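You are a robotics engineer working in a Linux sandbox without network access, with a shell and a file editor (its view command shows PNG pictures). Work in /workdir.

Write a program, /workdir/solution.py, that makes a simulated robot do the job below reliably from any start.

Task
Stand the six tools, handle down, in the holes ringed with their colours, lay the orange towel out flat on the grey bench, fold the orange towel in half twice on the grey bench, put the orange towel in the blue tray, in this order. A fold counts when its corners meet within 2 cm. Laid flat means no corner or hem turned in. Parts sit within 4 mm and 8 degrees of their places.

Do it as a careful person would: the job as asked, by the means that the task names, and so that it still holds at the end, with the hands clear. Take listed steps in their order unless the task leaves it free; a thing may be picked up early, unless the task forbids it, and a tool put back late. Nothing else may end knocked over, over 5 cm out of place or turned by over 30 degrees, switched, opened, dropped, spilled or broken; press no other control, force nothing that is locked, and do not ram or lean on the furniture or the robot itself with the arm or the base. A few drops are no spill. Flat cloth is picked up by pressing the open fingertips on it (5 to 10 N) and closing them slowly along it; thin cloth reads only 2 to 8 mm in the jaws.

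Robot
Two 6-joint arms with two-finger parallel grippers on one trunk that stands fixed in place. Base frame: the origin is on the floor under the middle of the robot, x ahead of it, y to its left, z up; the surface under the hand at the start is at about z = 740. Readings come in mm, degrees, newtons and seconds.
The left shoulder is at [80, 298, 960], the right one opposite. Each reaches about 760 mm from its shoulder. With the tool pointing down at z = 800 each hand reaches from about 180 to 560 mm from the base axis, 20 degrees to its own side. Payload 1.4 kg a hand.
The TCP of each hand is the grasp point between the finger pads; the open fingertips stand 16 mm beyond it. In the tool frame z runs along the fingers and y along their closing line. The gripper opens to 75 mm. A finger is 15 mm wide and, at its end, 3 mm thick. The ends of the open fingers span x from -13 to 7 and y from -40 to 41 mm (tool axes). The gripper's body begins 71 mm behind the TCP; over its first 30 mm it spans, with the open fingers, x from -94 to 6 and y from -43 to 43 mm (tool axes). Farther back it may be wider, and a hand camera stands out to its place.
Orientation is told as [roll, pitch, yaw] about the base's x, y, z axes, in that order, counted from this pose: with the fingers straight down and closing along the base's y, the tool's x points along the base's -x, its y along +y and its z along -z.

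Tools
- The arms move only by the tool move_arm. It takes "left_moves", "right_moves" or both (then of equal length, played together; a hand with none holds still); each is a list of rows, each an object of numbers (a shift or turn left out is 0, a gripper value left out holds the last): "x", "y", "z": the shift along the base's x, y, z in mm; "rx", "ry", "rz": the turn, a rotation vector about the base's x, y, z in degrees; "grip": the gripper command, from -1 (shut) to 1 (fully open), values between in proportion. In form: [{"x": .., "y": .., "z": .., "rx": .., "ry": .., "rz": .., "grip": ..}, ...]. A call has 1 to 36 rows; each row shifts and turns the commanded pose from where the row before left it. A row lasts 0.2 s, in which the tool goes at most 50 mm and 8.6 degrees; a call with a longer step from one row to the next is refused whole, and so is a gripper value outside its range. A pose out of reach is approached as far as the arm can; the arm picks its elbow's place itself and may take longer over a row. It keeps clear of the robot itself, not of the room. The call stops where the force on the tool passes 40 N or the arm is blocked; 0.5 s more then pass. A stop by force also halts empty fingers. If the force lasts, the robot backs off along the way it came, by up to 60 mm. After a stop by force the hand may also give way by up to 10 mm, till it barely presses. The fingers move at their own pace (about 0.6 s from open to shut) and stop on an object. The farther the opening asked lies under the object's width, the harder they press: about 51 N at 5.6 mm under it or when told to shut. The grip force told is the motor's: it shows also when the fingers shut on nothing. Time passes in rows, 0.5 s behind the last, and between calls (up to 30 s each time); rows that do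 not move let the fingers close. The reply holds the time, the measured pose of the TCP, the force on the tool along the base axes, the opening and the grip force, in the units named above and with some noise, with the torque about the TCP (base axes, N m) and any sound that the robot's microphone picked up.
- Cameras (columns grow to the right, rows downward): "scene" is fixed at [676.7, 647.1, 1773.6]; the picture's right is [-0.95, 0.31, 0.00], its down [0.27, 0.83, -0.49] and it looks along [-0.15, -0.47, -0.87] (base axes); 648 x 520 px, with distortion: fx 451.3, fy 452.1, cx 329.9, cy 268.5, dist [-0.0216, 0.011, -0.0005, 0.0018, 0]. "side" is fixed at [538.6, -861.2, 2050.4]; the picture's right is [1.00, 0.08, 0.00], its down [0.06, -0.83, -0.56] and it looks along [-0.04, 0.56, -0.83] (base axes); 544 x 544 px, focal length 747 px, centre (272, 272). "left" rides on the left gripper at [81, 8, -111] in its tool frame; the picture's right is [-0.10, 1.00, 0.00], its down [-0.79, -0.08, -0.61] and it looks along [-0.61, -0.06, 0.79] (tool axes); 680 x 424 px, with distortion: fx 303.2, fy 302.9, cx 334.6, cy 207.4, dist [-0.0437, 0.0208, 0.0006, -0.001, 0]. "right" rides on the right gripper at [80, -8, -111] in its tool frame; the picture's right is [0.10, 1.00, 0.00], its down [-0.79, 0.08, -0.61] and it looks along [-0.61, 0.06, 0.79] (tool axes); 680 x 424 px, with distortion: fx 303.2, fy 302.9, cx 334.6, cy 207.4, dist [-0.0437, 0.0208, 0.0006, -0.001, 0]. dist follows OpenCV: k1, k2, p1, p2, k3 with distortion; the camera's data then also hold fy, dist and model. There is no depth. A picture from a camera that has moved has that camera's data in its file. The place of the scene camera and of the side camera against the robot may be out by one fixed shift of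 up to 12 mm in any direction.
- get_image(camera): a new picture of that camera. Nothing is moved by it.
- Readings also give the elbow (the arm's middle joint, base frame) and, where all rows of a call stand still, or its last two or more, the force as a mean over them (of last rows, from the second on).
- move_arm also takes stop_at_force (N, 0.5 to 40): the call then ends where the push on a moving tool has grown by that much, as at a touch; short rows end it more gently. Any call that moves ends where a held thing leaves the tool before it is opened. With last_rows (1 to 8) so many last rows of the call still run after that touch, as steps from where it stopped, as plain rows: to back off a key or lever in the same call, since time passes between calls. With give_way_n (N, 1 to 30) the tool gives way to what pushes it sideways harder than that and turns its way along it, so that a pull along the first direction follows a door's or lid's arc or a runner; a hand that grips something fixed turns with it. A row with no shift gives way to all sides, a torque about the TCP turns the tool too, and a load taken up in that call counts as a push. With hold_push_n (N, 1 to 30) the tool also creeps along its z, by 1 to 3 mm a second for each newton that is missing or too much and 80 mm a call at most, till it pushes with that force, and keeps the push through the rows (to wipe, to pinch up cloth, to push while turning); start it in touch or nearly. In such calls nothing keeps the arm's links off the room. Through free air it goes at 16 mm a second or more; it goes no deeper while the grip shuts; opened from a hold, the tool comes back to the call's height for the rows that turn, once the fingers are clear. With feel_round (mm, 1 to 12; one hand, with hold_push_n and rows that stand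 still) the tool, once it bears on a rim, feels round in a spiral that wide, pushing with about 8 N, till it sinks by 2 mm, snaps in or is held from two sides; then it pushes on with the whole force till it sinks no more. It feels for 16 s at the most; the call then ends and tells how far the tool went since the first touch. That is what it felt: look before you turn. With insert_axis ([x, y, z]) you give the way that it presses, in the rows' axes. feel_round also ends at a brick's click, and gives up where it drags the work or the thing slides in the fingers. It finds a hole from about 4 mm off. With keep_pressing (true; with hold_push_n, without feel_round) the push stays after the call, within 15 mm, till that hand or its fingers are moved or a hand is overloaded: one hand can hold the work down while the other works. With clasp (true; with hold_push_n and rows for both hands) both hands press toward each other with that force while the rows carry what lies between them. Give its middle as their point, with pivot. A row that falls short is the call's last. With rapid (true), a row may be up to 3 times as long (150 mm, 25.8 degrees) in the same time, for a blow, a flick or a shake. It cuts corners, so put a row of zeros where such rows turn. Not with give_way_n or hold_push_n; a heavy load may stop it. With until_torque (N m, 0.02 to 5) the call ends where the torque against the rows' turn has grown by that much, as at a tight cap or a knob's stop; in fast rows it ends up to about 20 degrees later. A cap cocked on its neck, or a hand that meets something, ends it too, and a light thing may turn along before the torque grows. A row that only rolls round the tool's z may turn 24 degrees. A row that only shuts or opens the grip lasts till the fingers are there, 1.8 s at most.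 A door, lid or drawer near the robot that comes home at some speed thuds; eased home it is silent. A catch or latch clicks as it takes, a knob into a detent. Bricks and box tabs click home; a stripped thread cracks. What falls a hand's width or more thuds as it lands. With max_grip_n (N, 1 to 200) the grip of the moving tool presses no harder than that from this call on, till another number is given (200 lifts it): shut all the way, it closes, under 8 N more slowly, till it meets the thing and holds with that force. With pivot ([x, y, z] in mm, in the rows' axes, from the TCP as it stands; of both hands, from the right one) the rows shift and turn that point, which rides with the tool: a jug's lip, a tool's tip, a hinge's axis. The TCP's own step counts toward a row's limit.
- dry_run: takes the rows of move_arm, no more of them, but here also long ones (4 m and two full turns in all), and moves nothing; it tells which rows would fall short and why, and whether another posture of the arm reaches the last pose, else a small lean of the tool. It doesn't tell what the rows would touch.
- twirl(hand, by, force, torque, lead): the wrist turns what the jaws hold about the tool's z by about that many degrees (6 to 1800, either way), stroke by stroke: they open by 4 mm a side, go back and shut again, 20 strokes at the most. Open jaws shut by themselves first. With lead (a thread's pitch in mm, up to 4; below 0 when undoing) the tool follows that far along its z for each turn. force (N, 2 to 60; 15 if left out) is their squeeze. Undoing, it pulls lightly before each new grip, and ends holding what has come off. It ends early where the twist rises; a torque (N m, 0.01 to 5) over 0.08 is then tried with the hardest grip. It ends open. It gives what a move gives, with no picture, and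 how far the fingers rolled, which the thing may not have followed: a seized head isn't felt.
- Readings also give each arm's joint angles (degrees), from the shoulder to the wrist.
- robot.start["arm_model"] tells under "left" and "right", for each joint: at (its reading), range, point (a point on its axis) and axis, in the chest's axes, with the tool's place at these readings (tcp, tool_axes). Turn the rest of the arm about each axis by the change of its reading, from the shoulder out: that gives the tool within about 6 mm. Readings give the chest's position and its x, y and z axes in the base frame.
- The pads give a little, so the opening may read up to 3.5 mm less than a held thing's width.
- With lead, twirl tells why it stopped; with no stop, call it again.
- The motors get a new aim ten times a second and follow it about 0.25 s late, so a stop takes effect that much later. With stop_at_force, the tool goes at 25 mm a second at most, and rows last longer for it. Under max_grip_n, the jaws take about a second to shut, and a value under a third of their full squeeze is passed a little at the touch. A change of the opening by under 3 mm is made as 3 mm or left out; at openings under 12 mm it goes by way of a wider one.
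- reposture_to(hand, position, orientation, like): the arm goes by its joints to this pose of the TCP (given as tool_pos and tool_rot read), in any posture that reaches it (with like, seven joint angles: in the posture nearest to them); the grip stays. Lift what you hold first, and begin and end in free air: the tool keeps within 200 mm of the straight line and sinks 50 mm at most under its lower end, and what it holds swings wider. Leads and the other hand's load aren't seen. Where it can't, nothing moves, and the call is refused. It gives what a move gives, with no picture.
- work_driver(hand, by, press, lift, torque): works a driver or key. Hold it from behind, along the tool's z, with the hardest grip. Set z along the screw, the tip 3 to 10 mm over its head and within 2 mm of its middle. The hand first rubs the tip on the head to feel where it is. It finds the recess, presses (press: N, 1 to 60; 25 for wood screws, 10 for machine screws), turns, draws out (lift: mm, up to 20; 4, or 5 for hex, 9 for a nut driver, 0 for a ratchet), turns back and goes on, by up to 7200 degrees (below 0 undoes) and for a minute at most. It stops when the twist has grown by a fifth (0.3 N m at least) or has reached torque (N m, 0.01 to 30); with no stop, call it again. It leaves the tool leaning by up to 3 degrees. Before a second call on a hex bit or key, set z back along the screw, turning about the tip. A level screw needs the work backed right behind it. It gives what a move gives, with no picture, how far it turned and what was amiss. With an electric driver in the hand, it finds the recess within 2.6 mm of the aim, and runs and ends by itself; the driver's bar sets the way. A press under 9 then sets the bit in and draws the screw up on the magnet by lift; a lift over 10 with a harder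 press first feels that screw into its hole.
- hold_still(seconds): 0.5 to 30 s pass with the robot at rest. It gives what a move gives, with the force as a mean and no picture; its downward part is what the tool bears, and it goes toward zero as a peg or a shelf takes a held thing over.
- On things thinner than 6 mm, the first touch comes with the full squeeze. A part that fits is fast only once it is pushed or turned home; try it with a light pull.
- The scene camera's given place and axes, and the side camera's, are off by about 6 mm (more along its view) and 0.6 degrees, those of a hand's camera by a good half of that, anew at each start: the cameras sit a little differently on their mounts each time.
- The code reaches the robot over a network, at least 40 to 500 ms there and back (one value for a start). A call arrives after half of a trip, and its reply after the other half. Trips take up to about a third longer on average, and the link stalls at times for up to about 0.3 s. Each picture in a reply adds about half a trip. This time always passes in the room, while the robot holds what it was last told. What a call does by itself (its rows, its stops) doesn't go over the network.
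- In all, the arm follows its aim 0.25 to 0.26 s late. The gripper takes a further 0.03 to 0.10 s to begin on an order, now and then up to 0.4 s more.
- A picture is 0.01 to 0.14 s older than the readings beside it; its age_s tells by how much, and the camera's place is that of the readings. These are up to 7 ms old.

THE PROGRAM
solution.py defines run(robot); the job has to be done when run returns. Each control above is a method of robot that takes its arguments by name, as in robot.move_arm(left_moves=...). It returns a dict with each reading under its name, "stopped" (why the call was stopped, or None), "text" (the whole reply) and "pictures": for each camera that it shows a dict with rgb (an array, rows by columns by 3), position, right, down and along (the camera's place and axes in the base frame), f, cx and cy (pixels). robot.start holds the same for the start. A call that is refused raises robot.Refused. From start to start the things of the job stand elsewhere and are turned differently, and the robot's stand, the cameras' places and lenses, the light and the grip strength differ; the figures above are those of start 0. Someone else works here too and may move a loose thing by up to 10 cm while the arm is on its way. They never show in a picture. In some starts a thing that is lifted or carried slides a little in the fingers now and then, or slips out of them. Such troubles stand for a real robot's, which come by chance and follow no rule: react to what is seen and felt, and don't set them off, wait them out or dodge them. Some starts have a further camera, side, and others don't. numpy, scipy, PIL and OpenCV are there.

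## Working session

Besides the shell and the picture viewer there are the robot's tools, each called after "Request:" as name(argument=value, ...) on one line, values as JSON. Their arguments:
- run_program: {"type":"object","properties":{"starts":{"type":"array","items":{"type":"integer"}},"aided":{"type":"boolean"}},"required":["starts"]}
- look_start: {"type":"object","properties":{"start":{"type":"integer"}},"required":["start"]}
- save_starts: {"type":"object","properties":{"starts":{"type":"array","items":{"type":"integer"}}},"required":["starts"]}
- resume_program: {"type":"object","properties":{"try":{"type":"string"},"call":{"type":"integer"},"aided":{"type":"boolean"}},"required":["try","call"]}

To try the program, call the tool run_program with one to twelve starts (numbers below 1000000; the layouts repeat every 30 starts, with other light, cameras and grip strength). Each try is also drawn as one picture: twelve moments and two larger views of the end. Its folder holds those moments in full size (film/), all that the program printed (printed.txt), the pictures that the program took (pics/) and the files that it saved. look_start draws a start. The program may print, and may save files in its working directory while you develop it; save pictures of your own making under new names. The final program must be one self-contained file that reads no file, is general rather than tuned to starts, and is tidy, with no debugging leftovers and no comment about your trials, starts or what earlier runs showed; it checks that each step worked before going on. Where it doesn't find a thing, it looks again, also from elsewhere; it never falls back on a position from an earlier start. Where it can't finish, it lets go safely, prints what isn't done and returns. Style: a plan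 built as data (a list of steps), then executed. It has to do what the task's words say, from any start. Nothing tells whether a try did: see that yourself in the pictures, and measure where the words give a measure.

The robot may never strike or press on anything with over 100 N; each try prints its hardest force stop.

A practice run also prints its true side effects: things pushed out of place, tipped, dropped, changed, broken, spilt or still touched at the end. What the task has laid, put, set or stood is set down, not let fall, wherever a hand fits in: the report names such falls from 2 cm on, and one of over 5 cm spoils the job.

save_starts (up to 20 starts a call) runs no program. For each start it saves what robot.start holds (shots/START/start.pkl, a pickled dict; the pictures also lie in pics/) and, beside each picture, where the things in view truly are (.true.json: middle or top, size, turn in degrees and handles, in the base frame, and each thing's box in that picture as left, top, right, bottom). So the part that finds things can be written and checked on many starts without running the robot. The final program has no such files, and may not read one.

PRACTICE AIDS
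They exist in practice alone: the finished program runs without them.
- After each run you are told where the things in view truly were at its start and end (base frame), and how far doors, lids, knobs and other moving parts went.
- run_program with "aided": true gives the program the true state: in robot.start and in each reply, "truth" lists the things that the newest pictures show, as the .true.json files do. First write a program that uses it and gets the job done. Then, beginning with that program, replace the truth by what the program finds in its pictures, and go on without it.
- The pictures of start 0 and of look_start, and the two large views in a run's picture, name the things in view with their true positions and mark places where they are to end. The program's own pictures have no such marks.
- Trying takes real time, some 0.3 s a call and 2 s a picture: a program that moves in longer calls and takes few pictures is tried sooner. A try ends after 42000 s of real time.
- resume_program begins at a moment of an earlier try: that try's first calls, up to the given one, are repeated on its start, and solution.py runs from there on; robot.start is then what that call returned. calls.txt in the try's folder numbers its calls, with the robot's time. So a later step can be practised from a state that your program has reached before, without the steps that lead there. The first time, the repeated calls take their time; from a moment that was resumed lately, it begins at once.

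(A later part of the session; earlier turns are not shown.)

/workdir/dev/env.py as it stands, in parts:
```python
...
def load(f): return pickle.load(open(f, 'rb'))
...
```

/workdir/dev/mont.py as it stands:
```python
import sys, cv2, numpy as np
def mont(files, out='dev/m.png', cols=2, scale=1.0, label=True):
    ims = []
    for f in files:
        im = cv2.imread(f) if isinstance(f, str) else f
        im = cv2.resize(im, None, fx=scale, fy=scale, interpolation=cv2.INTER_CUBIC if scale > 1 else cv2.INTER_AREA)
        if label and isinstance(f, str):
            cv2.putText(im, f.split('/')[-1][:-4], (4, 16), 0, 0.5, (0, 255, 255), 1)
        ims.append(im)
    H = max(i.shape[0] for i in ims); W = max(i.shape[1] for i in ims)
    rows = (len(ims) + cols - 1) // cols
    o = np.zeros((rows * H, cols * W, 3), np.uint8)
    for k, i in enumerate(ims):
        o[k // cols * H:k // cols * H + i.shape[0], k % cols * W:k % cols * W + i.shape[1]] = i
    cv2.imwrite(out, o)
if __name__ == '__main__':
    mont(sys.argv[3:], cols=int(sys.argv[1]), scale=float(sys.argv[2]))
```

```bash
cd /workdir; grep "TROUBLE\|REPLY" runs/085_start*/log.txt | cut -c10-190 | head -90
```

```text
start121/log.txt: 400.1 #226   REPLY {'stopped': 'stopped in row 7 (right hand): the held thing left the tool; the commanded pose is now the measured one'}
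start121/log.txt: 400.1 #226 TROUBLE the towel is not in the right hand | [[543,58,743],[529,-74,764],[273,-225,746],[368,-165,743]] 0.34 
start121/log.txt: 405.3 #227   REPLY {'left hand out of reach, approached as far as the arm can': 'row 22 (row 22: joint 4 at its end (1 is at the shoulder); short by 10.0 mm and 0.
start121/log.txt: 883.2 #454 TROUBLE the left hand cannot get at the towel | [[393,-302,833],[365,-329,852],[353,-324,939],[327,-292,786]] 0.14 
start121/log.txt:1364.8 #659   REPLY {'stopped': 'stopped in row 14 (right hand): the held thing left the tool; the commanded pose is now the measured one'}
start121/log.txt:1364.8 #659 TROUBLE the towel is not in the right hand | [[332,34,761],[404,-30,769],[522,-154,743],[504,19,929]] 0.25 
start121/log.txt:1508.0 #724 TROUBLE it does not come to lie flat | [[355,59,743],[337,-236,754],[641,-249,743],[631,40,757]] 0.73 
start124/log.txt:1525.1 #820   REPLY {'right hand out of reach, approached as far as the arm can': 'row 2 (row 2: the arm is stretched; short by 4.0 mm and 2.0 degrees)'}
start130/log.txt: 268.1 #179   REPLY {'stopped': 'stopped in row 10 (left hand): the held thing left the tool; the commanded pose is now the measured one'}
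start130/log.txt: 268.1 #181 TROUBLE blue it has slipped out of the fingers 
start130/log.txt: 306.6 #199 TROUBLE blue it has moved 
start130/log.txt:1007.7 #567 TROUBLE missed | [[364,38,748],[476,81,750],[405,62,762],[251,156,897]] 0.26
start130/log.txt:1067.6 #597   REPLY {'stopped': 'stopped in row 3 (left hand): the held thing left the tool; the commanded pose is now the measured one'}
start130/log.txt:1067.6 #597 TROUBLE missed | [[307,-149,925],[406,-64,760],[504,-21,743],[343,-73,743]] 0.26
start130/log.txt:1080.3 #605 TROUBLE missed | [[307,-150,927],[417,-65,761],[516,-24,743],[343,-73,743]] 0.27
start130/log.txt:1080.3 #605 TROUBLE the towel is not in the left hand | [[307,-150,927],[417,-65,761],[516,-24,743],[343,-73,743]] 0.27 
start130/log.txt:1110.1 #619   REPLY {'right hand out of reach, approached as far as the arm can': 'row 1 (row 1: joint 4 at its end (1 is at the shoulder); short by 17.0 mm and 3.0
start131/log.txt: 823.7 #451 TROUBLE the left hand cannot get at the towel | [[380,-265,839],[366,-285,875],[370,-260,934],[326,-262,803]] 0.12 
start132/log.txt: 773.2 #439 TROUBLE the left hand cannot get at the towel | [[306,-302,822],[262,-293,866],[340,-285,925],[300,-255,802]] 0.14 
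start132/log.txt: 938.7 #515 TROUBLE missed | [[341,-5,743],[532,-150,743],[627,-189,743],[593,79,757]] 0.44
start133/log.txt: 229.5 #136 TROUBLE black it is not in the fingers 
start133/log.txt: 252.5 #145   REPLY {'heard': 'thud'}
start133/log.txt: 325.5 #175 TROUBLE black it is nowhere to be seen 
start133/log.txt: 369.2 #194 TROUBLE black the hand cannot get at it 
start133/log.txt: 423.9 #219   REPLY {'stopped': 'stopped in row 3 (left hand): the arm was blocked (forearm on something outside); the commanded pose is now the measured one'}
start133/log.txt: 428.5 #222   REPLY {'stopped': 'stopped in row 3 (left hand): the arm was blocked (forearm on something outside); the commanded pose is now the measured one'}
start133/log.txt: 432.1 #224   REPLY {'stopped': 'stopped in row 4 (left hand): the arm was blocked (forearm on something outside); the commanded pose is now the measured one'}
start133/log.txt: 435.0 #226   REPLY {'stopped': 'stopped in row 4 (left hand): the arm was blocked (forearm on something outside); the commanded pose is now the measured one'}
start133/log.txt: 437.9 #228   REPLY {'stopped': 'stopped in row 4 (left hand): the arm was blocked (forearm on something outside); the commanded pose is now the measured one'}
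start133/log.txt: 441.1 #230 TROUBLE black it is not in the fingers 
start133/log.txt: 495.7 #255   REPLY {'stopped': 'stopped in row 3 (left hand): the arm was blocked (forearm on something outside); the commanded pose is now the measured one'}
start133/log.txt: 500.3 #258   REPLY {'stopped': 'stopped in row 3 (left hand): the arm was blocked (forearm on something outside); the commanded pose is now the measured one'}
start133/log.txt: 503.8 #260   REPLY {'stopped': 'stopped in row 4 (left hand): the arm was blocked (forearm on something outside); the commanded pose is now the measured one'}
start133/log.txt: 506.8 #262   REPLY {'stopped': 'stopped in row 4 (left hand): the arm was blocked (forearm on something outside); the commanded pose is now the measured one'}
start133/log.txt: 509.9 #264   REPLY {'stopped': 'stopped in row 4 (left hand): the arm was blocked (forearm on something outside); the commanded pose is now the measured one'}
start133/log.txt: 513.1 #266 TROUBLE black it is not in the fingers 
start133/log.txt: 556.0 #285 TROUBLE black the hand cannot get at it 
start133/log.txt: 556.0 #285 TROUBLE the hand cannot get at it | [[385,69,743],[453,-39,745],[578,-75,747],[444,84,764]] 0.3 
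start133/log.txt: 672.4 #356 TROUBLE the tray leaves no room for the towel | [[385,69,743],[453,-39,745],[578,-75,747],[444,84,764]] 0.3 
start133/log.txt: 701.5 #374 TROUBLE missed | [[384,69,743],[453,-39,745],[578,-85,745],[449,84,764]] 0.31
start133/log.txt: 731.0 #387   REPLY {'right hand out of reach, approached as far as the arm can': "row 1 (row 1: the arm can't take that pose from this posture; short by 11.0 mm an
start133/log.txt: 762.6 #404   REPLY {'stopped': 'stopped in row 6 (left hand): the held thing left the tool; the commanded pose is now the measured one'}
start133/log.txt: 762.6 #404 TROUBLE the towel is not in the left hand | [[479,70,743],[486,-140,744],[372,-207,915],[381,-47,747]] 0.35 
start133/log.txt: 878.3 #457   REPLY {'stopped': 'stopped in row 4 (right hand): the held thing left the tool; the commanded pose is now the measured one'}
start133/log.txt: 878.3 #457 TROUBLE missed | [[463,-43,743],[218,-203,743],[422,75,745],[252,254,835]] 0.58
start133/log.txt: 890.7 #464 TROUBLE missed | [[473,-39,743],[221,-192,743],[408,66,755],[252,252,833]] 0.57
start133/log.txt: 890.7 #464 TROUBLE the towel is not in the right hand | [[473,-39,743],[221,-192,743],[408,66,755],[252,252,833]] 0.57 
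start133/log.txt: 892.5 #465   REPLY {'stopped': 'stopped in row 5 (right hand): the held thing left the tool; the commanded pose is now the measured one'}
start133/log.txt:1031.1 #525   REPLY {'left hand out of reach, approached as far as the arm can': "row 1 (row 1: the arm can't take that pose from this posture; short by 15.0 mm and
start133/log.txt:1120.7 #569 TROUBLE the left hand cannot get at the towel | [[262,-248,824],[404,-129,758],[303,183,746],[435,39,743]] 0.42 
start133/log.txt:1630.2 #815   REPLY {'left hand out of reach, approached as far as the arm can': "row 2 (row 2: the arm would meet the robot's body; short by 6.0 mm and 1.0 degrees
start133/log.txt:1630.2 #815 TROUBLE refused it found no way there; nothing moved
start133/log.txt:1632.6 #817   REPLY {'left hand out of reach, approached as far as the arm can': "row 1 (row 1: the arm would meet the robot's body; short by 15.0 mm and 3.0 degree
start133/log.txt:1634.3 #819   REPLY {'left hand out of reach, approached as far as the arm can': "row 1 (row 1: the arm would meet the robot's body; short by 15.0 mm and 3.0 degree
start133/log.txt:1636.1 #821   REPLY {'left hand out of reach, approached as far as the arm can': "row 1 (row 1: the arm would meet the robot's body; short by 15.0 mm and 3.0 degree
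start133/log.txt:1637.9 #823   REPLY {'left hand out of reach, approached as far as the arm can': "row 1 (row 1: the arm would meet the robot's body; short by 17.0 mm and 3.0 degree
start133/log.txt:1640.0 #825   REPLY {'left hand out of reach, approached as far as the arm can': "row 3 (row 3: the arm would meet the robot's body; short by 10.0 mm and 2.0 degree
start133/log.txt:1640.0 #825 TROUBLE refused it found no way there; nothing moved
start133/log.txt:1644.9 #829   REPLY {'left hand out of reach, approached as far as the arm can': "row 1 (row 1: the arm would meet the robot's body; short by 7.0 mm and 2.0 degrees
start133/log.txt:1646.7 #831   REPLY {'left hand out of reach, approached as far as the arm can': "row 1 (row 1: the arm would meet the robot's body; short by 6.0 mm and 2.0 degrees
start133/log.txt:1650.8 #834   REPLY {'left hand out of reach, approached as far as the arm can': "row 1 (row 1: the arm would meet the robot's body; short by 9.0 mm and 3.0 degrees
start133/log.txt:1650.8 #834 TROUBLE refused it found no way there; nothing moved
start133/log.txt:1651.9 #835   REPLY {'left hand out of reach, approached as far as the arm can': "row 1 (row 1: the arm would meet the robot's body; short by 20.0 mm and 3.0 degree
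start133/log.txt:1651.9 #835 TROUBLE refused it found no way there; nothing moved
start133/log.txt:1653.8 #837   REPLY {'left hand out of reach, approached as far as the arm can': "row 1 (row 1: the arm would meet the robot's body; short by 20.0 mm and 1.0 degree
start133/log.txt:1653.8 #837 TROUBLE refused it found no way there; nothing moved
start133/log.txt:1662.8 #841 TROUBLE red it does not sit in the fingers as it should 
start133/log.txt:1861.9 #946   REPLY {'stopped': 'stopped in row 3 (left hand): the arm was blocked (forearm on something outside); the commanded pose is now the measured one'}
start133/log.txt:1866.4 #949   REPLY {'stopped': 'stopped in row 3 (left hand): the arm was blocked (forearm on something outside); the commanded pose is now the measured one'}
start133/log.txt:1869.9 #951   REPLY {'stopped': 'stopped in row 4 (left hand): the arm was blocked (forearm on something outside); the commanded pose is now the measured one'}
start133/log.txt:1872.1 #952   REPLY {'stopped': 'stopped in row 5 (left hand): the arm was blocked (forearm on something outside); the commanded pose is now the measured one'}
start133/log.txt:1874.1 #953   REPLY {'stopped': 'stopped in row 4 (left hand): the arm was blocked (forearm on something outside); the commanded pose is now the measured one'}
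start133/log.txt:1876.0 #954   REPLY {'stopped': 'stopped in row 4 (left hand): the arm was blocked (forearm on something outside); the commanded pose is now the measured one'}
start133/log.txt:1881.5 #957 TROUBLE black it is not in the fingers 
start133/log.txt:1924.8 #976 TROUBLE black the hand cannot get at it 
start133/log.txt:1978.9 #1001   REPLY {'stopped': 'stopped in row 3 (left hand): the arm was blocked (forearm on something outside); the commanded pose is now the measured one'}
start133/log.txt:1982.2 #1003   REPLY {'stopped': 'stopped in row 3 (left hand): the arm was blocked (forearm on something outside); the commanded pose is now the measured one'}
start133/log.txt:1987.1 #1006   REPLY {'stopped': 'stopped in row 4 (left hand): the arm was blocked (forearm on something outside); the commanded pose is now the measured one'}
start133/log.txt:1990.0 #1008   REPLY {'stopped': 'stopped in row 3 (left hand): the arm was blocked (forearm on something outside); the commanded pose is now the measured one'}
start133/log.txt:1992.8 #1010   REPLY {'stopped': 'stopped in row 3 (left hand): the arm was blocked (forearm on something outside); the commanded pose is now the measured one'}
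start133/log.txt:1996.0 #1012 TROUBLE black it is not in the fingers 
start133/log.txt:2050.7 #1037   REPLY {'stopped': 'stopped in row 3 (left hand): the arm was blocked (forearm on something outside); the commanded pose is now the measured one'}
start133/log.txt:2055.3 #1040   REPLY {'stopped': 'stopped in row 3 (left hand): the arm was blocked (forearm on something outside); the commanded pose is now the measured one'}
start133/log.txt:2058.8 #1042   REPLY {'stopped': 'stopped in row 4 (left hand): the arm was blocked (forearm on something outside); the commanded pose is now the measured one'}
start133/log.txt:2061.7 #1044   REPLY {'stopped': 'stopped in row 4 (left hand): the arm was blocked (forearm on something outside); the commanded pose is now the measured one'}
start133/log.txt:2064.9 #1046   REPLY {'stopped': 'stopped in row 4 (left hand): the arm was blocked (forearm on something outside); the commanded pose is now the measured one'}
start133/log.txt:2068.7 #1048 TROUBLE black it is not in the fingers 
start133/log.txt:2112.6 #1067 TROUBLE black the hand cannot get at it 
start133/log.txt:2167.8 #1091   REPLY {'stopped': 'stopped in row 4 (left hand): the arm was blocked (forearm on something outside); the commanded pose is now the measured one'}
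start133/log.txt:2171.2 #1093   REPLY {'stopped': 'stopped in row 4 (left hand): the arm was blocked (forearm on something outside); the commanded pose is now the measured one'}
```

```bash
cd /workdir; python3 dev/s2.py 085 | cut -c1-200; for d in runs/085_start*; do echo $d $(grep "DONE" $d/log.txt | awk '{printf "%d:%s%s ", $1, ($3=="NOT"?"!":""), ($3=="NOT"?$5:$4)}'); done
```

```text
FOLD 1
085:121  D held L[21,-26] 4.0 R[24,24] 3.8 miss L[-1,-1] R[-1,1] gap 236>248 | down A[-43,9,21] B[-41,30,43] | end A[1,9,9] B[1,19,10]
085:124  D held L[23,-21] 4.0 R[25,21] 3.1 miss L[0,-1] R[0,2] gap 244>255 | down A[-35,11,20] B[-33,41,47] | end A[1,10,14] B[9,14,6]
085:124  D held L[25,-24] 6.5 R[24,21] 4.3 miss L[-1,0] R[0,2] gap 242>252 | down A[-39,6,16] B[-41,27,43] | end A[1,6,18] B[20,18,3]
085:130  D held L[27,-25] 4.8 R[21,22] 7.7 miss L[0,-2] R[1,2] gap 233>250 | down A[-44,12,21] B[-34,33,40] | end A[14,-2,9] B[4,14,9]
085:130  D held L[24,-21] 4.3 R[19,26] 4.6 miss L[1,-2] R[2,1] gap 235>245 | down A[-37,6,18] B[-41,20,44] | end A[-45,10,15] B[-11,24,43]
085:131  D held L[19,-23] 6.1 R[16,19] 3.5 miss L[0,-2] R[0,2] gap 242>250 | down A[-38,8,29] B[-42,24,43] | end A[2,5,10] B[2,11,14]
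085:131  D held L[20,-26] 4.1 R[21,24] 4.9 miss L[5,-4] R[2,2] gap 231>247 | down A[-23,-4,48] B[-43,18,21] | end A[5,5,20] B[1,14,21]
085:132  D held L[23,-21] 4.2 R[21,25] 4.2 miss L[1,-2] R[0,0] gap 238>245 | down A[-37,10,20] B[-52,40,41] | end A[-3,13,13] B[7,21,9]
085:132  D held L[22,-19] 5.1 R[23,20] 3.5 miss L[-1,0] R[1,1] gap 245>252 | down A[-41,9,14] B[-39,34,43] | end A[-5,8,16] B[-1,18,9]
085:133  D held L[24,-26] 4.8 R[21,19] 4.1 miss L[0,-1] R[1,0] gap 239>252 | down A[-41,7,23] B[-42,16,25] | end A[-11,10,22] B[2,15,11]
085:134  D held L[19,-24] 4.1 R[22,17] 4.8 miss L[-1,0] R[1,1] gap 246>258 | down A[-37,4,17] B[-42,27,51] | end A[2,4,14] B[4,12,10]
085:134  D held L[20,-23] 6.7 R[19,21] 4.8 miss L[2,-2] R[0,0] gap 243>253 | down A[-40,6,22] B[-43,16,29] | end A[-18,8,24] B[2,14,12]
085:136  D held L[22,-22] 4.5 R[21,23] 3.5 miss L[1,-1] R[-2,0] gap 239>249 | down A[-35,-1,36] B[-34,25,36] | end A[2,9,8] B[-3,12,10]
085:186  D held L[25,-23] 3.0 R[24,20] 4.4 miss L[0,-1] R[2,2] gap 245>255 | down A[-40,-13,40] B[-41,22,37] | end A[-6,4,8] B[19,21,7]
085:186  D held L[22,-21] 4.1 R[21,21] 3.7 miss L[0,-1] R[-1,1] gap 243>254 | down A[-40,10,20] B[-41,38,47] | end A[0,9,12] B[12,15,3]
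085:189  D held L[20,-21] 4.2 R[22,21] 4.2 miss L[3,-3] R[5,2] gap 246>260 | down A[-39,6,20] B[-40,23,37] | end A[0,7,13] B[3,10,10]
085:189  D held L[20,-27] 5.2 R[22,21] 3.8 miss L[0,-2] R[1,1] gap 241>254 | down A[-36,-5,38] B[-41,25,50] | end A[-3,1,9] B[1,11,9]
085:195  D held L[19,-23] 4.3 R[26,22] 4.3 miss L[1,-2] R[1,2] gap 241>255 | down A[-40,5,20] B[-35,18,21] | end A[-1,9,17] B[11,20,21]
085:199  D held L[21,-20] 6.2 R[22,24] 5.0 miss L[1,-2] R[0,1] gap 236>255 | down A[-42,9,17] B[-43,24,49] | end A[-5,12,12] B[8,16,6]
FOLD 2
085:121  D held L[44,-29] 8.2 R[40,23] 7.0 miss L[-1,-1] R[0,0] gap 147>155 | down B2[-20,8,53] B1[-25,5,42] | end A2[12,0] B2[13,-4,15] B1[-6,0,23]
085:124  D held L[45,-25] 10.8 R[38,25] 7.8 miss L[0,-1] R[-1,1] gap 139>147 | down B2[-29,1,62] B1[-38,5,31] | end A2[10,-3] B2[15,-5,19] B1[-1,-1,25]
085:124  D held L[46,-25] 8.7 R[40,25] 7.4 miss L[0,-1] R[0,1] gap 150>139 | down B2[-21,6,39] B1[-24,32,26] | end A2[8,-2] B2[7,-2,18] B1[-7,25,38]
085:130  D held L[49,-27] 8.9 R[40,27] 7.7 miss L[0,0] R[0,1] gap 137>141 | down B2[-43,0,62] B1[-52,-1,29] | end A2[1,-14] B2[5,-10,21] B1[-17,-10,24]
085:130  D held L[45,-26] 9.8 R[37,24] 7.9 miss L[0,0] R[1,2] gap 127>135 | down B2[-37,28,66] B1[-40,4,50] | end A2[9,51] B2[11,30,31] B1[-12,-8,18]
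085:131  D held L[45,-27] 7.8 R[44,25] 7.0 miss L[-1,0] R[-1,1] gap 143>136 | down B2[-36,11,59] B1[-43,-6,38] | end A2[5,-1] B2[5,-10,14] B1[-14,-9,29]
085:131  D held L[42,-22] 11.0 R[42,25] 7.0 miss L[1,-1] R[-1,1] gap 143>151 | down B2[-34,3,58] B1[-45,1,29] | end A2[4,-2] B2[10,0,13] B1[-8,0,30]
085:132  D held L[43,-22] 10.9 R[43,24] 6.4 miss L[0,-2] R[-2,1] gap 140>148 | down B2[-25,7,50] B1[-29,7,37] | end A2[12,1] B2[14,-8,17] B1[1,-4,25]
085:132  D held L[46,-28] 8.0 R[39,25] 7.0 miss L[-1,0] R[0,1] gap 148>152 | down B2[-28,3,57] B1[-39,-1,28] | end A2[9,4] B2[12,0,18] B1[-2,-5,25]
085:133  D held L[45,-25] 6.5 R[39,24] 7.5 miss L[0,-1] R[0,2] gap 143>151 | down B2[-17,5,54] B1[-27,12,28] | end A2[13,4] B2[21,2,18] B1[4,14,36]
085:134  D held L[41,-23] 11.3 R[39,21] 8.4 miss L[2,-2] R[1,2] gap 149>157 | down B2[-25,-1,65] B1[-34,-2,32] | end A2[6,-1] B2[32,7,15] B1[16,4,23]
085:134  D held L[40,-22] 12.5 R[36,21] 8.4 miss L[0,-2] R[2,3] gap 152>160 | down B2[-35,0,43] B1[-37,-5,33] | end A2[9,12] B2[11,1,27] B1[-3,-6,27]
085:136  D held L[44,-24] 10.9 R[38,24] 7.7 miss L[1,-1] R[0,2] gap 144>152 | down B2[-23,6,62] B1[-33,3,30] | end A2[8,-1] B2[29,1,15] B1[7,-1,31]
085:186  D held L[43,-24] 10.7 R[38,23] 6.3 miss L[1,-1] R[-1,2] gap 148>156 | down B2[-25,16,55] B1[-33,26,31] | end A2[6,6] B2[21,5,15] B1[1,24,42]
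085:186  D held L[44,-24] 9.2 R[39,20] 7.0 miss L[2,-1] R[0,1] gap 142>150 | down B2[-30,-2,40] B1[-31,8,39] | end A2[8,-1] B2[23,-8,16] B1[8,0,24]
085:189  N held L[48,-33] 8.0 R[40,25] 7.3 miss L[0,0] R[2,0] gap 149>142 | down B2[-23,24,61] B1[-34,7,33] | end A2[4,-2] B2[24,3,18] B1[2,1,26]
085:189  D held L[46,-28] 8.8 R[38,23] 8.0 miss L[-2,0] R[1,2] gap 156>160 | down B2[-27,25,61] B1[-38,12,31] | end A2[0,2] B2[20,1,17] B1[0,3,27]
085:195  D held L[41,-24] 9.2 R[38,22] 7.9 miss L[2,-1] R[0,1] gap 134>142 | down B2[-6,-17,60] B1[-39,0,29] | end A2[10,2] B2[19,-15,3] B1[9,-7,33]
085:199  D held L[46,-28] 8.5 R[39,20] 8.8 miss L[0,0] R[0,0] gap 130>138 | down B2[-35,-4,58] B1[-44,3,26] | end A2[12,4] B2[8,-8,23] B1[-6,-2,37]
runs/085_start121 619:lay 674:fold 708:turn 763:fold 831:put 1513:!lay
runs/085_start124 576:lay 630:fold 661:turn 711:fold 769:put 1315:lay 1367:fold 1401:turn 1452:fold 1513:put
runs/085_start130 712:lay 761:fold 791:turn 839:fold 898:put 1402:lay 1455:fold 1487:turn 1536:fold 1598:put
runs/085_start131 570:lay 625:fold 659:turn 708:fold 771:put 1205:lay 1263:fold 1296:turn 1348:fold 1410:put
runs/085_start132 526:lay 577:fold 609:turn 659:fold 723:put 1178:lay 1228:fold 1260:turn 1307:fold 1363:put
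runs/085_start133 677:!lay 1342:lay 1398:fold 1430:turn 1483:fold 1550:put
runs/085_start134 735:lay 797:fold 835:turn 898:fold 971:put 1406:lay 1471:fold 1507:turn 1573:fold 1648:put
runs/085_start136 1056:lay 1114:fold 1146:turn 1204:fold 1266:put
runs/085_start186 662:lay 716:fold 747:turn 800:fold 865:put 1371:lay 1425:fold 1458:turn 1511:fold 1575:put
runs/085_start189 718:lay 774:fold 807:turn 848:!fold 1178:lay 1234:fold 1267:turn 1323:fold 1384:put
runs/085_start195 835:lay 887:fold 921:!turn 943:turn 998:fold 1064:put
runs/085_start199 1036:lay 1094:fold 1128:turn 1189:fold 1262:put
```

```bash
cd /workdir; awk '$1>195 && $1<445' runs/085_start133/log.txt | cut -c1-210 | head -70
```

```text
 197.1 #117    anchor Stand right 79 0.69 [ 2.3  0.8 -1.1]
 197.1 #117    anchor Stand left 82 0.8 [-1.9 -1.4  1.6]
 197.1 #117   measured 0.61 0.7 [49.3  0.1 23.5] [-52.9   0.3 -22. ] over hole [-1.5  0.5  3.1] [ 0.5 -0.3 57.3] False
 200.1 #118   down 8 [ -1.8   0.3 -10.6] [-1.  -0.1  2. ]
 203.2 #120   down 31.0 [  0.3   1.1 -32. ] [-3.5  0.6  2.8]
 207.4 #123    anchor Stand right 81 0.71 [ 2.   1.6 -1.6]
 207.4 #123   STANDS yellow 0.94 [(1, 760.0)]
 207.4 #123 checkpoint stand the yellow tool in its hole
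 207.4 #123 STEP stand the black tool in its hole
 207.4 #123   grasp 4.66 3.98 30.76 0 56 4
 214.2 #126    anchor Board left 70 0.7 [-0.5  0.7 -0.6]
 214.2 #126   lying [ 1.1 -0.3 -0.3] [-13.3 -55.7   0.2] 0.72 0.71
 225.7 #134   settled 4.69 [ 3.4 -1.1  3. ]
 229.5 #136 TROUBLE black it is not in the fingers 
 241.6 #142    anchor Stand left 98 0.82 [-31.   -8.9   2.7]
 241.6 #142    anchor Board left 8 1.0 None
 246.1 #144    anchor Stand left 31 0.7 [ 0.  -2.8  1. ]
 246.1 #144    anchor Board left 33 0.79 [-36.1 -20.    1. ]
 252.5 #145   REPLY {'heard': 'thud'}
 252.5 #146    anchor Stand right 85 0.75 [ 2.8 -2.4 -2.3]
 252.5 #146   STANDS black -0.31 [(90, 750.0)]
 266.1 #151   candidate [502.8 313.  738.9] -103.39 0.18 0.17 [518.8 365.6 737.1] [-16.1 -54.9   2.6]
 277.8 #155   candidate [509.4 119.2 752.5] 136 0.61 0.25 [467.7 156.8 757.8] [ 40.6 -40.4  -2.3]
 304.1 #167   candidate [513.1 116.8 746.9] 136 0.63 0.22 [551.9  79.3 742.2] [-42.7  38.2   1.9]
 315.4 #171   candidate [ 336.8 -151.2  748.1] 0 0.05 0.33 [ 296.1 -150.9  786.4] [ 41.7  -4.8 -39. ]
 325.5 #175   candidate [427.8 141.4 737.7] 56 0.27 0.17 [448.2 168.1 692.5] [-21.6 -25.5  46.6]
 325.5 #175 TROUBLE black it is nowhere to be seen 
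 335.1 #181    anchor Stand left 97 0.87 [-2.8  1.9  2.1]
 335.1 #181    anchor Board left 12 1.0 None
 339.5 #183    anchor Stand left 92 0.91 [ 0.9 -2.5  0.4]
 339.5 #183    anchor Board left 31 0.82 [-36.2 -20.1   0.8]
 345.7 #185    anchor Stand right 87 0.76 [ 1.7  0.8 -2.5]
 345.7 #185   STANDS black -0.32 [(90, 750.0)]
 359.1 #190   candidate [501.5 315.5 741.6] -103.39 0.17 0.43 [507.  370.4 742. ] [ -7.1 -56.7  -4.1]
 369.2 #194   candidate [378.3 319.  759.1] 160 0.68 0.98 [325.2 336.2 760. ] [ 54.4 -18.   -1.4]
 369.2 #194   grasp -4.0
 369.2 #194   grasp -4.0
 369.2 #194 TROUBLE black the hand cannot get at it 
 377.8 #200    anchor Stand left 96 0.86 [-2.9  2.   2. ]
 377.8 #200    anchor Board left 15 0.83 None
 382.2 #202    anchor Stand left 92 0.91 [ 1.5 -2.7  0.8]
 382.2 #202    anchor Board left 34 0.56 [-35.8 -20.    1. ]
 388.8 #204    anchor Stand right 81 0.71 [ 1.5  0.2 -2.7]
 388.8 #204   STANDS black -0.32 [(90, 750.0)]
 402.3 #209   candidate [503.4 310.3 738.2] -103.39 0.22 0.18 [489.4 258.6 737.1] [14.1 55.5  3.1]
 412.6 #213   candidate [379.2 319.6 759.2] 160 0.76 0.93 [325.  336.5 761.7] [ 54.4 -17.9  -1.9]
 412.6 #213   grasp -3.84 -5.36 12.99 0 62 4
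 418.6 #216   lying [-1.4  0.1 -0.8] [ 54.3 -18.2  -2. ] 0.85 0.94
 423.9 #219   REPLY {'stopped': 'stopped in row 3 (left hand): the arm was blocked (forearm on something outside); the commanded pose is now the measured one'}
 428.5 #222   REPLY {'stopped': 'stopped in row 3 (left hand): the arm was blocked (forearm on something outside); the commanded pose is now the measured one'}
 432.1 #224   REPLY {'stopped': 'stopped in row 4 (left hand): the arm was blocked (forearm on something outside); the commanded pose is now the measured one'}
 435.0 #226   REPLY {'stopped': 'stopped in row 4 (left hand): the arm was blocked (forearm on something outside); the commanded pose is now the measured one'}
 437.9 #228   REPLY {'stopped': 'stopped in row 4 (left hand): the arm was blocked (forearm on something outside); the commanded pose is now the measured one'}
 437.9 #228   settled 53.19 [39.1 -0.1 36.1]
 441.1 #230 TROUBLE black it is not in the fingers 
```

View /workdir/runs/085_start133/film.png

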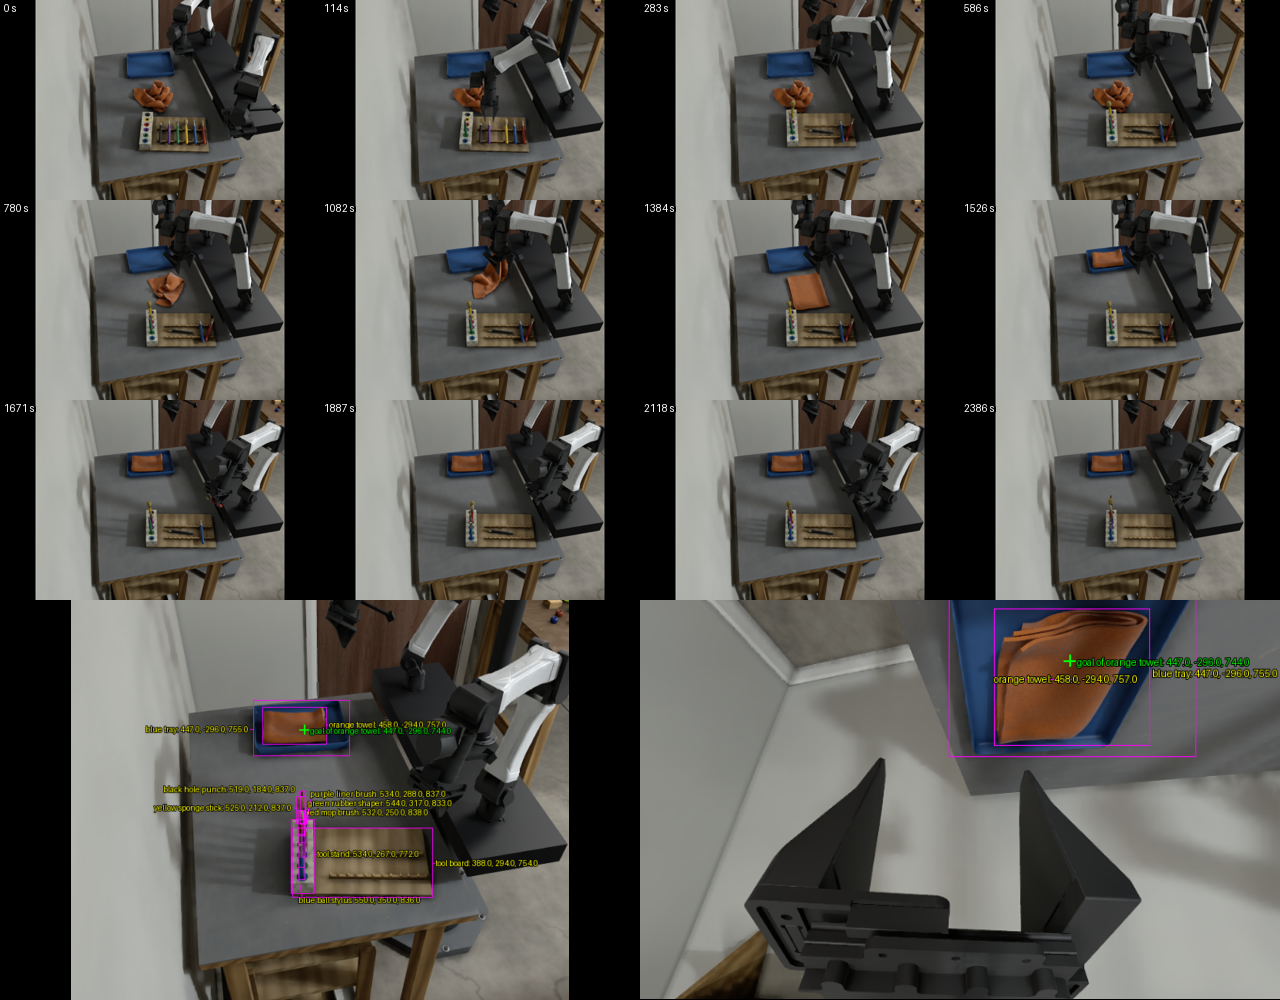

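```bash
cd /workdir/runs/085_start133; ls | head -20; ls pics | sed -n 30,62p | tr '\n' ' '; grep -n "^ *1[23][0-9][ .:]" calls.txt | cut -c1-330 | tail -16; grep -h "settled" ../085_start*/log.txt | awk '{print $4}' | sort -n | tr '\n' ' '
```

```text
calls.txt
cp_1103.pkl
cp_1213.pkl
cp_123.pkl
cp_27.pkl
cp_285.pkl
cp_361.pkl
cp_60.pkl
cp_674.pkl
cp_702.pkl
cp_717.pkl
cp_747.pkl
cp_777.pkl
cp_794.pkl
cp_89.pkl
d001_held.pkl
d002_held.pkl
d003_held.pkl
d004_held.pkl
d005_held.pkl
026_left.png 028_left.json 028_left.png 031_left.json 031_left.png 033_left.json 033_left.png 037_left.json 037_left.png 050_right.json 050_right.png 051_left.json 051_left.png 060_right.json 060_right.png 061_left.json 061_left.png 066_right.json 066_right.png 067_left.json 067_left.png 074_right.json 074_right.png 078_left.json 078_left.png 089_right.json 089_right.png 090_left.json 090_left.png 094_right.json 094_right.png 095_left.json 095_left.png 124:124 212.6 s move_arm
125:125 214.2 s move_arm
126:126 214.4 s get_image
127:127 216.3 s move_arm
128:128 217.6 s move_arm
129:129 219.3 s move_arm
130:130 220.6 s move_arm
131:131 221.8 s move_arm
132:132 223.1 s move_arm
133:133 224.4 s move_arm
134:134 225.7 s move_arm
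135:135 228.2 s move_arm
136:136 229.5 s move_arm
137:137 231.8 s move_arm
138:138 237.5 s move_arm
139:139 237.7 s get_image
0.24 0.26 0.26 0.39 0.41 0.45 0.5 0.5 0.54 0.55 0.56 0.62 0.62 0.68 0.69 0.76 0.77 0.79 0.8 0.8 0.83 0.83 0.84 0.86 0.86 0.88 0.89 0.9 0.91 0.93 0.93 0.94 0.99 0.99 0.99 1.0 1.0 1.01 1.01 1.04 1.05 1.06 1.09 1.09 1.1 1.1 1.11 1.11 1.12 1.13 1.14 1.16 1.17 1.17 1.18 1.19 1.2 1.2 1.2 1.21 1.22 1.24 1.24 1.25 1.26 1.26 1.3 1.3 1.81 1.84 2.85 4.69 7.39 15.75 51.04 53.19 53.6 55.33 56.01 62.01 
```

```bash
cd /workdir/runs/085_start133; ls pics | grep png | tr '\n' ' ' | cut -c1-900; grep "settled" ../085_start*/log.txt | awk '$5>1.5' | cut -c1-100; grep -B2 "settled" log.txt | grep -A2 grasp | cut -c1-150 | head -5;  cat ../../dev/src/30_board.py | head -60
```

```text
000_left.png 000_right.png 000_scene.png 000_side.png 002_scene.png 003_side.png 004_left.png 007_right.png 009_right.png 012_right.png 014_right.png 017_right.png 019_right.png 023_left.png 026_left.png 028_left.png 031_left.png 033_left.png 037_left.png 050_right.png 051_left.png 060_right.png 061_left.png 066_right.png 067_left.png 074_right.png 078_left.png 089_right.png 090_left.png 094_right.png 095_left.png 1008_scene.png 1009_side.png 100_right.png 1011_left.png 1013_left.png 1015_right.png 1018_left.png 101_left.png 1020_left.png 1022_left.png 1024_left.png 1027_scene.png 1028_side.png 1030_left.png 1032_left.png 1034_right.png 1037_left.png 1039_left.png 1041_left.png 1043_left.png 1046_left.png 1063_scene.png 1064_side.png 1066_left.png 1068_left.png 1070_right.png 1073_left.png 1075_left.png 1077_left.png 1079_left.png 1082_left.png 108_right.png 1099_scene.png 1100_side.png 
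../085_start121/log.txt: 124.6 #69   settled 1.84 [-1.3 -0.6  1.1]
../085_start130/log.txt: 205.1 #132   settled 1.81 [ 1.1  0.4 -1.4]
../085_start133/log.txt: 225.7 #134   settled 4.69 [ 3.4 -1.1  3. ]
../085_start133/log.txt: 437.9 #228   settled 53.19 [39.1 -0.1 36.1]
../085_start133/log.txt: 509.9 #264   settled 55.33 [45.7 -1.6 31.1]
../085_start133/log.txt:1647.6 #832   settled 7.39 [0.8 5.8 4.6]
../085_start133/log.txt:1765.6 #894   settled 0.77 [-0.7  0.4  0. ]
../085_start133/log.txt:1877.5 #955   settled 56.01 [48.6 -1.  27.8]
../085_start133/log.txt:1992.8 #1010   settled 51.04 [37.3 -0.6 34.8]
../085_start133/log.txt:2064.9 #1046   settled 53.6 [42.9 -1.6 32.1]
../085_start133/log.txt:2187.3 #1101   settled 62.01 [55.6 -1.6 27.5]
../085_start133/log.txt:2305.4 #1155   settled 15.75 [13.3 -2.6  8.1]
../085_start186/log.txt: 206.4 #125   settled 2.85 [-2.  0. -2.]
1749.1 #886   grasp 4.66 4.66 19.39 0 56 4
1758.2 #889   lying [ 0.6 -0.6  0.1] [-13.  -55.8   1.9] 0.96 1.0
1765.6 #894   settled 0.77 [-0.7  0.4  0. ]


# ---------------------------------------------------------------- the tool board
# The board's frame lies on the bench under its middle, x toward the stand, y toward the handles' ends.

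BOARD_HALF, BOARD_TOP = np.array([170.0, 110.0]), 12.0
STAND_X, STAND_HALF, STAND_TOP = 136.2, np.array([27.0, 104.0]), 52.0
RING_PITCH, RING_RADIUS, HOLE_DEPTH = 34.0, 13.1, 32.0
NOTCH_X, NOTCH_Z = -149.8 + 43.0 * np.arange(6), 30.4
HANDLE_RADIUS, HANDLE_LENGTH, HANDLE_END_Y = 6.5, 110.0, 80.0
TOOL_LENGTH, HEAD_RADIUS, END_RADIUS = 155.0, 11.0, 4.0
RAIL_Y, RAIL_TOP = (-12.0, 60.0), 28.0
# Direction in Lab space in which each colour stands out from wood, stone and bench.
CONTRAST = {'red': (0, 1, 0), 'yellow': (0.2, 0, 1), 'green': (0, -1, 0), 'blue': (0, 0, -1), 'purple': (0, 0.6, -0.8),
            'black': (-0.6, 0, -0.8), 'wood': (0, 0, 1), 'stone': (1, 0, 0)}
COLOURS = ('red', 'blue', 'yellow', 'green', 'purple', 'black')


def hole_place(index):
    return np.array([STAND_X, (index - 2.5) * RING_PITCH, STAND_TOP])


def board_outline(grow=0.0):
    return np.array([[-1, -1, 0], [1, -1, 0], [1, 1, 0], [-1, 1, 0]]) * np.append(BOARD_HALF + grow, 0)


class Outline:
    """Model edges: points, tangents, the direction into the thing, and its colour contrast."""

    def __init__(self):
        self.rows = []

    def line(self, a, b, count, inward, colour):
        a, b = np.asarray(a, float), np.asarray(b, float)
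        for s in (np.arange(count) + 0.5) / count:
            self.rows.append([a + s * (b - a), unit(b - a), inward, CONTRAST[colour]])

    def ring(self, centre, colour):
        for a in np.arange(14) * 360 / 14:
            self.rows.append([centre + RING_RADIUS * along(a), along(a + 90), -along(a), CONTRAST[colour]])

    def handle(self, end, axis, eye, colour, count=10, with_end=False):
        """The two flanks of a handle, the rim at its ferrule and perhaps its end, as seen from eye."""
        toward = eye - end - (eye - end) @ axis * axis
        near = HANDLE_RADIUS / max(length(toward), 2 * HANDLE_RADIUS)
        toward = unit(toward)
        side = np.cross(axis, toward)
        for sign in (-1, 1):
            normal = near * toward + sign * np.sqrt(1 - near ** 2) * side
            flank = end + HANDLE_RADIUS * normal
            self.line(flank + 6 * axis, flank + (HANDLE_LENGTH - 5) * axis, count, -normal, colour)
        rim = end + HANDLE_LENGTH * axis
        for a in (-0.5, 0.0, 0.5):
            normal = np.cos(a) * toward + np.sin(a) * side
            self.rows.append([rim + HANDLE_RADIUS * normal, np.cross(axis, normal), -axis, CONTRAST[colour]])
            if with_end:
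                normal = normal * np.sign((eye - end) @ axis)
                self.rows.append([end + END_RADIUS * normal, np.cross(axis, normal), axis, CONTRAST[colour]])

    def arrays(self):
```

```bash
cd /workdir/runs/085_start133; ls pics | grep png | sort -n | awk -F_ '$1>140 && $1<260' | tr '\n' ' '; python3 - <<'EOF'
import cv2,glob,sys,numpy as np
sys.path.insert(0,'/workdir/dev')
from mont import mont
fs=sorted(glob.glob('pics/*.png'),key=lambda f:int(f.split('/')[-1].split('_')[0]))
fs=[f for f in fs if 140<int(f.split('/')[-1].split('_')[0])<260]
ims=[]
for f in fs[-40:]:
    pass
import json
out=[]
for f in sorted(glob.glob('pics/*.png'),key=lambda f:int(f.split('/')[-1].split('_')[0])):
    j=json.load(open(f[:-4]+'.json'))
    out.append((f,j.get('t')))
print([o for o in out][28:48])
EOF
```

```text
147_right.png 151_left.png 166_scene.png 167_side.png 169_left.png 171_left.png 174_right.png 177_left.png 180_left.png 182_left.png 184_left.png 187_left.png 189_left.png 191_left.png 193_left.png 196_left.png 198_left.png 200_left.png 203_left.png 205_left.png 207_left.png 210_scene.png 211_side.png 213_left.png 215_left.png 217_right.png 221_left.png 223_left.png 225_left.png 228_left.png 231_scene.png 232_side.png 234_left.png 236_left.png 238_right.png 242_left.png 244_left.png 246_left.png 248_left.png 251_left.png [('pics/090_left.png', None), ('pics/094_right.png', None), ('pics/095_left.png', None), ('pics/100_right.png', None), ('pics/101_left.png', None), ('pics/108_right.png', None), ('pics/112_left.png', None), ('pics/124_right.png', None), ('pics/125_left.png', None), ('pics/131_right.png', None), ('pics/132_left.png', None), ('pics/139_right.png', None), ('pics/140_left.png', None), ('pics/147_right.png', None), ('pics/151_left.png', None), ('pics/166_scene.png',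 None), ('pics/167_side.png', None), ('pics/169_left.png', None), ('pics/171_left.png', None), ('pics/174_right.png', None)]
```

```bash
cd /workdir/runs/085_start133; python3 - <<'EOF'
import cv2,glob,sys,numpy as np
sys.path.insert(0,'/workdir/dev')
from mont import mont
mont([cv2.imread('pics/%s.png'%n) for n in ('151_left','166_scene','169_left','171_left','174_right','221_left')],'/workdir/dev/m.png',3,0.85)
EOF
```

```text
(no output)
```

View /workdir/dev/m.png

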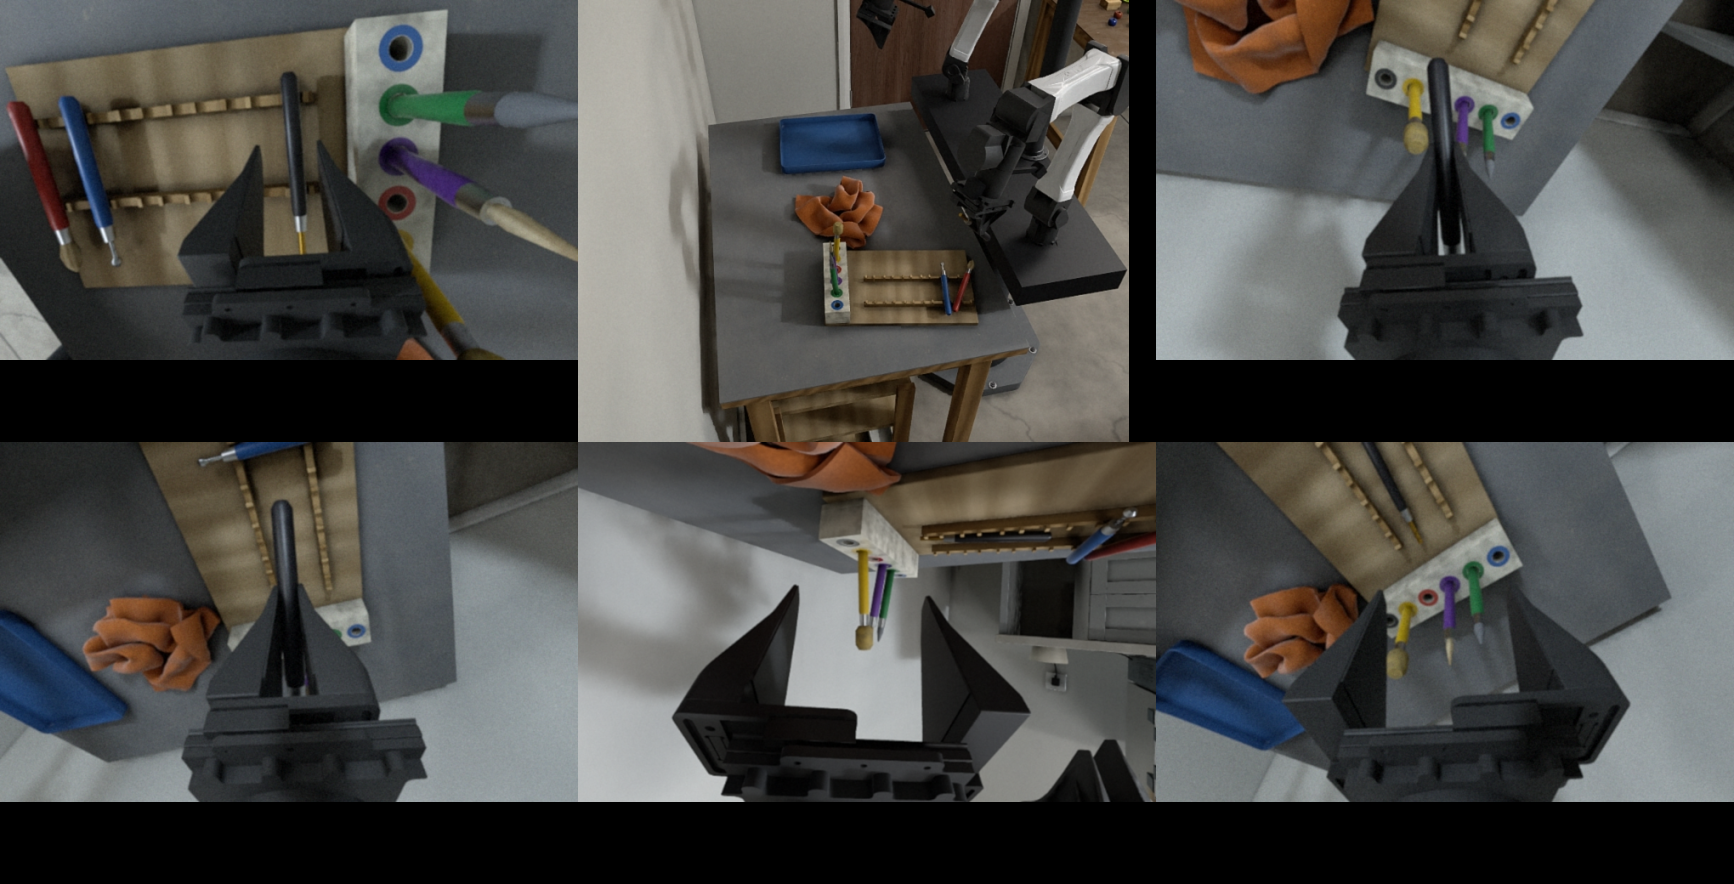

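```bash
cd /workdir; cat dev/v.py; python3 dev/v.py 085 136 199 | cut -c1-200
```

```text
import sys,re,glob,numpy as np
run=sys.argv[1]
dirs=sorted(glob.glob(f'/workdir/runs/{run}_start*'),key=lambda d:int(d.split('start')[-1]))
if len(sys.argv)>2: dirs=[f'/workdir/runs/{run}_start{s}' for s in sys.argv[2:]]
num=lambda s:[float(x) for x in re.findall(r'-?\d+\.?\d*',s)]
for d in dirs:
    out=[]; last=None; wp=np.zeros(2)
    for l in open(d+'/log.txt'):
        m=re.match(r'\s*([\d.]+) #(\d+)\s+(\S+)(.*)',l)
        if not m: continue
        t,n,key,rest=m.groups(); head,_,c=rest.partition('|'); c=num(c); C=np.array(c[:12]).reshape(4,3) if len(c)>=12 else None; v=num(head)
        if key=='workplace': wp=np.array(v[:2])
        if key=='tip':
            p=np.array(num(head.split('seen')[1])); dist=np.linalg.norm(C[:,:2]-p[:2],axis=1) if C is not None else np.zeros(1)
            last='%s%d:%d/f%.2f'%(head.split()[0][0].upper(),dist.argmin(),dist.min(),p[4])
        if key=='shut': out.append((last or 'pinch')+'/w'+','.join('%.1f'%w for w in v[6::7])); last=None
        if key=='trail': out.append('trail%d'%v[-1])
        if key=='stretch': out.append('S%d>%d'%(v[0],v[1]))
        if key=='flaps': out.append('flaps')
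        if key in('AWAY','TOWARD') and C is not None:
            o=C[np.argsort(C[:,0])]; o=o[:2] if key=='AWAY' else o[2:]; o=o[np.argsort(-o[:,1])]
            out.append('%s%d(%d,%d w%d z%d %d%%)'%(key[0],v[0],*(o[:,0]-wp[0]),np.linalg.norm(o[0,:2]-o[1,:2]),o[:,2].max()-740,100*c[12]))
        if key=='SIDE': out.append('Y'+re.sub(r'[ .]+',' ',head.strip()))
        if key=='UNFLAT': out.append('|'+str(re.search(r'open (\S+)',l) and re.search(r'open (\S+)',l)[1]))
        if key=='TROUBLE': out.append('!'+head.strip()[:45]+'!\n   ')
        if key=='REPLY': out.append('REPLY'+head[:70])
        if key=='wall': out.append('tray')
        if key in('NOT','DONE'): out.append('<%s #%s t%d %s>\n   '%(key,n,float(t),re.search(r'open (\S+) top (\S+)',l) and '%s %s %s'%re.search(r'open (\S+) top (\S+) pairs (.*?\])',l).groups()))
    print(d.split('start')[-1]+':',' '.join(out).replace('!\n    <','! <').rstrip())
136: tray |0.29 R2:12/f0.23/w3.2 trail393 L0:17/f0.19/w5.1 S470>458 flaps R3:86/f0.80/w3.8 A2(222,328 w340 z39 38%) |0.4 !the right hand cannot get at the towel!
    R3:86/f0.19/w9.0 trail219 L0:86/f0.10/w4.5 S285>279 S380>304 trail250 R2:8/f0.10/w4.5 S380>376 S470>446 flaps R1:96/f0.80/w3.8 A2(345,310 w234 z4 34%) |0.34 R2:68/f0.02/w4.2 trail254 L0:82/f0.16/w
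    pinch/w4.5,3.5 <DONE #530 t1114 0.51 760.0 [293. 305.   9.  12. 284. 296.]>
    <DONE #544 t1146 0.51 758.0 [293. 304.   8.  11. 285. 295.]>
    pinch/w10.9,7.7 <DONE #575 t1204 0.27 775.0 [21.  1.  8. 22. 29.  7.]>
    pinch/w12.5 <DONE #602 t1266 0.27 778.0 [20.  4.  6. 16. 26. 10.]>
    tray
199: tray |0.3 R2:28/f0.15/w3.0 trail395 L0:21/f0.07/w4.2 S470>463 flaps R1:12/f0.11/w4.8 A2(100,64 w266 z5 73%) |0.73 L3:19/f0.25/w7.8 R2:13/f0.10/w4.2 A2(106,118 w289 z17 72%) |0.72 L0:13/f0.08/w4.3
    |0.7 L3:46/f0.27/w6.7 !the right hand cannot get at the towel!
    |0.63 L3:66/f0.21/w6.1 R2:12/f0.11/w4.2 A2(245,139 w289 z21 48%) |0.48 R1:16/f0.15/w6.1 trail343 L3:24/f0.09/w4.5 S470>459 flaps R2:12/f0.13/w4.5 A2(55,72 w292 z15 76%) |0.76 L0:12/f0.06/w4.5 R1:1
    pinch/w6.2,5.0 <DONE #508 t1094 0.51 764.0 [287. 303.  13.  18. 275. 291.]>
    <DONE #523 t1128 0.52 763.0 [292. 307.  13.  17. 280. 295.]>
    pinch/w8.5,8.8 <DONE #555 t1189 0.28 777.0 [13. 19. 13. 15. 11.  6.]>
    pinch/w14.6 <DONE #585 t1262 0.27 776.0 [15. 20.  9. 12. 12. 11.]>
    tray
```

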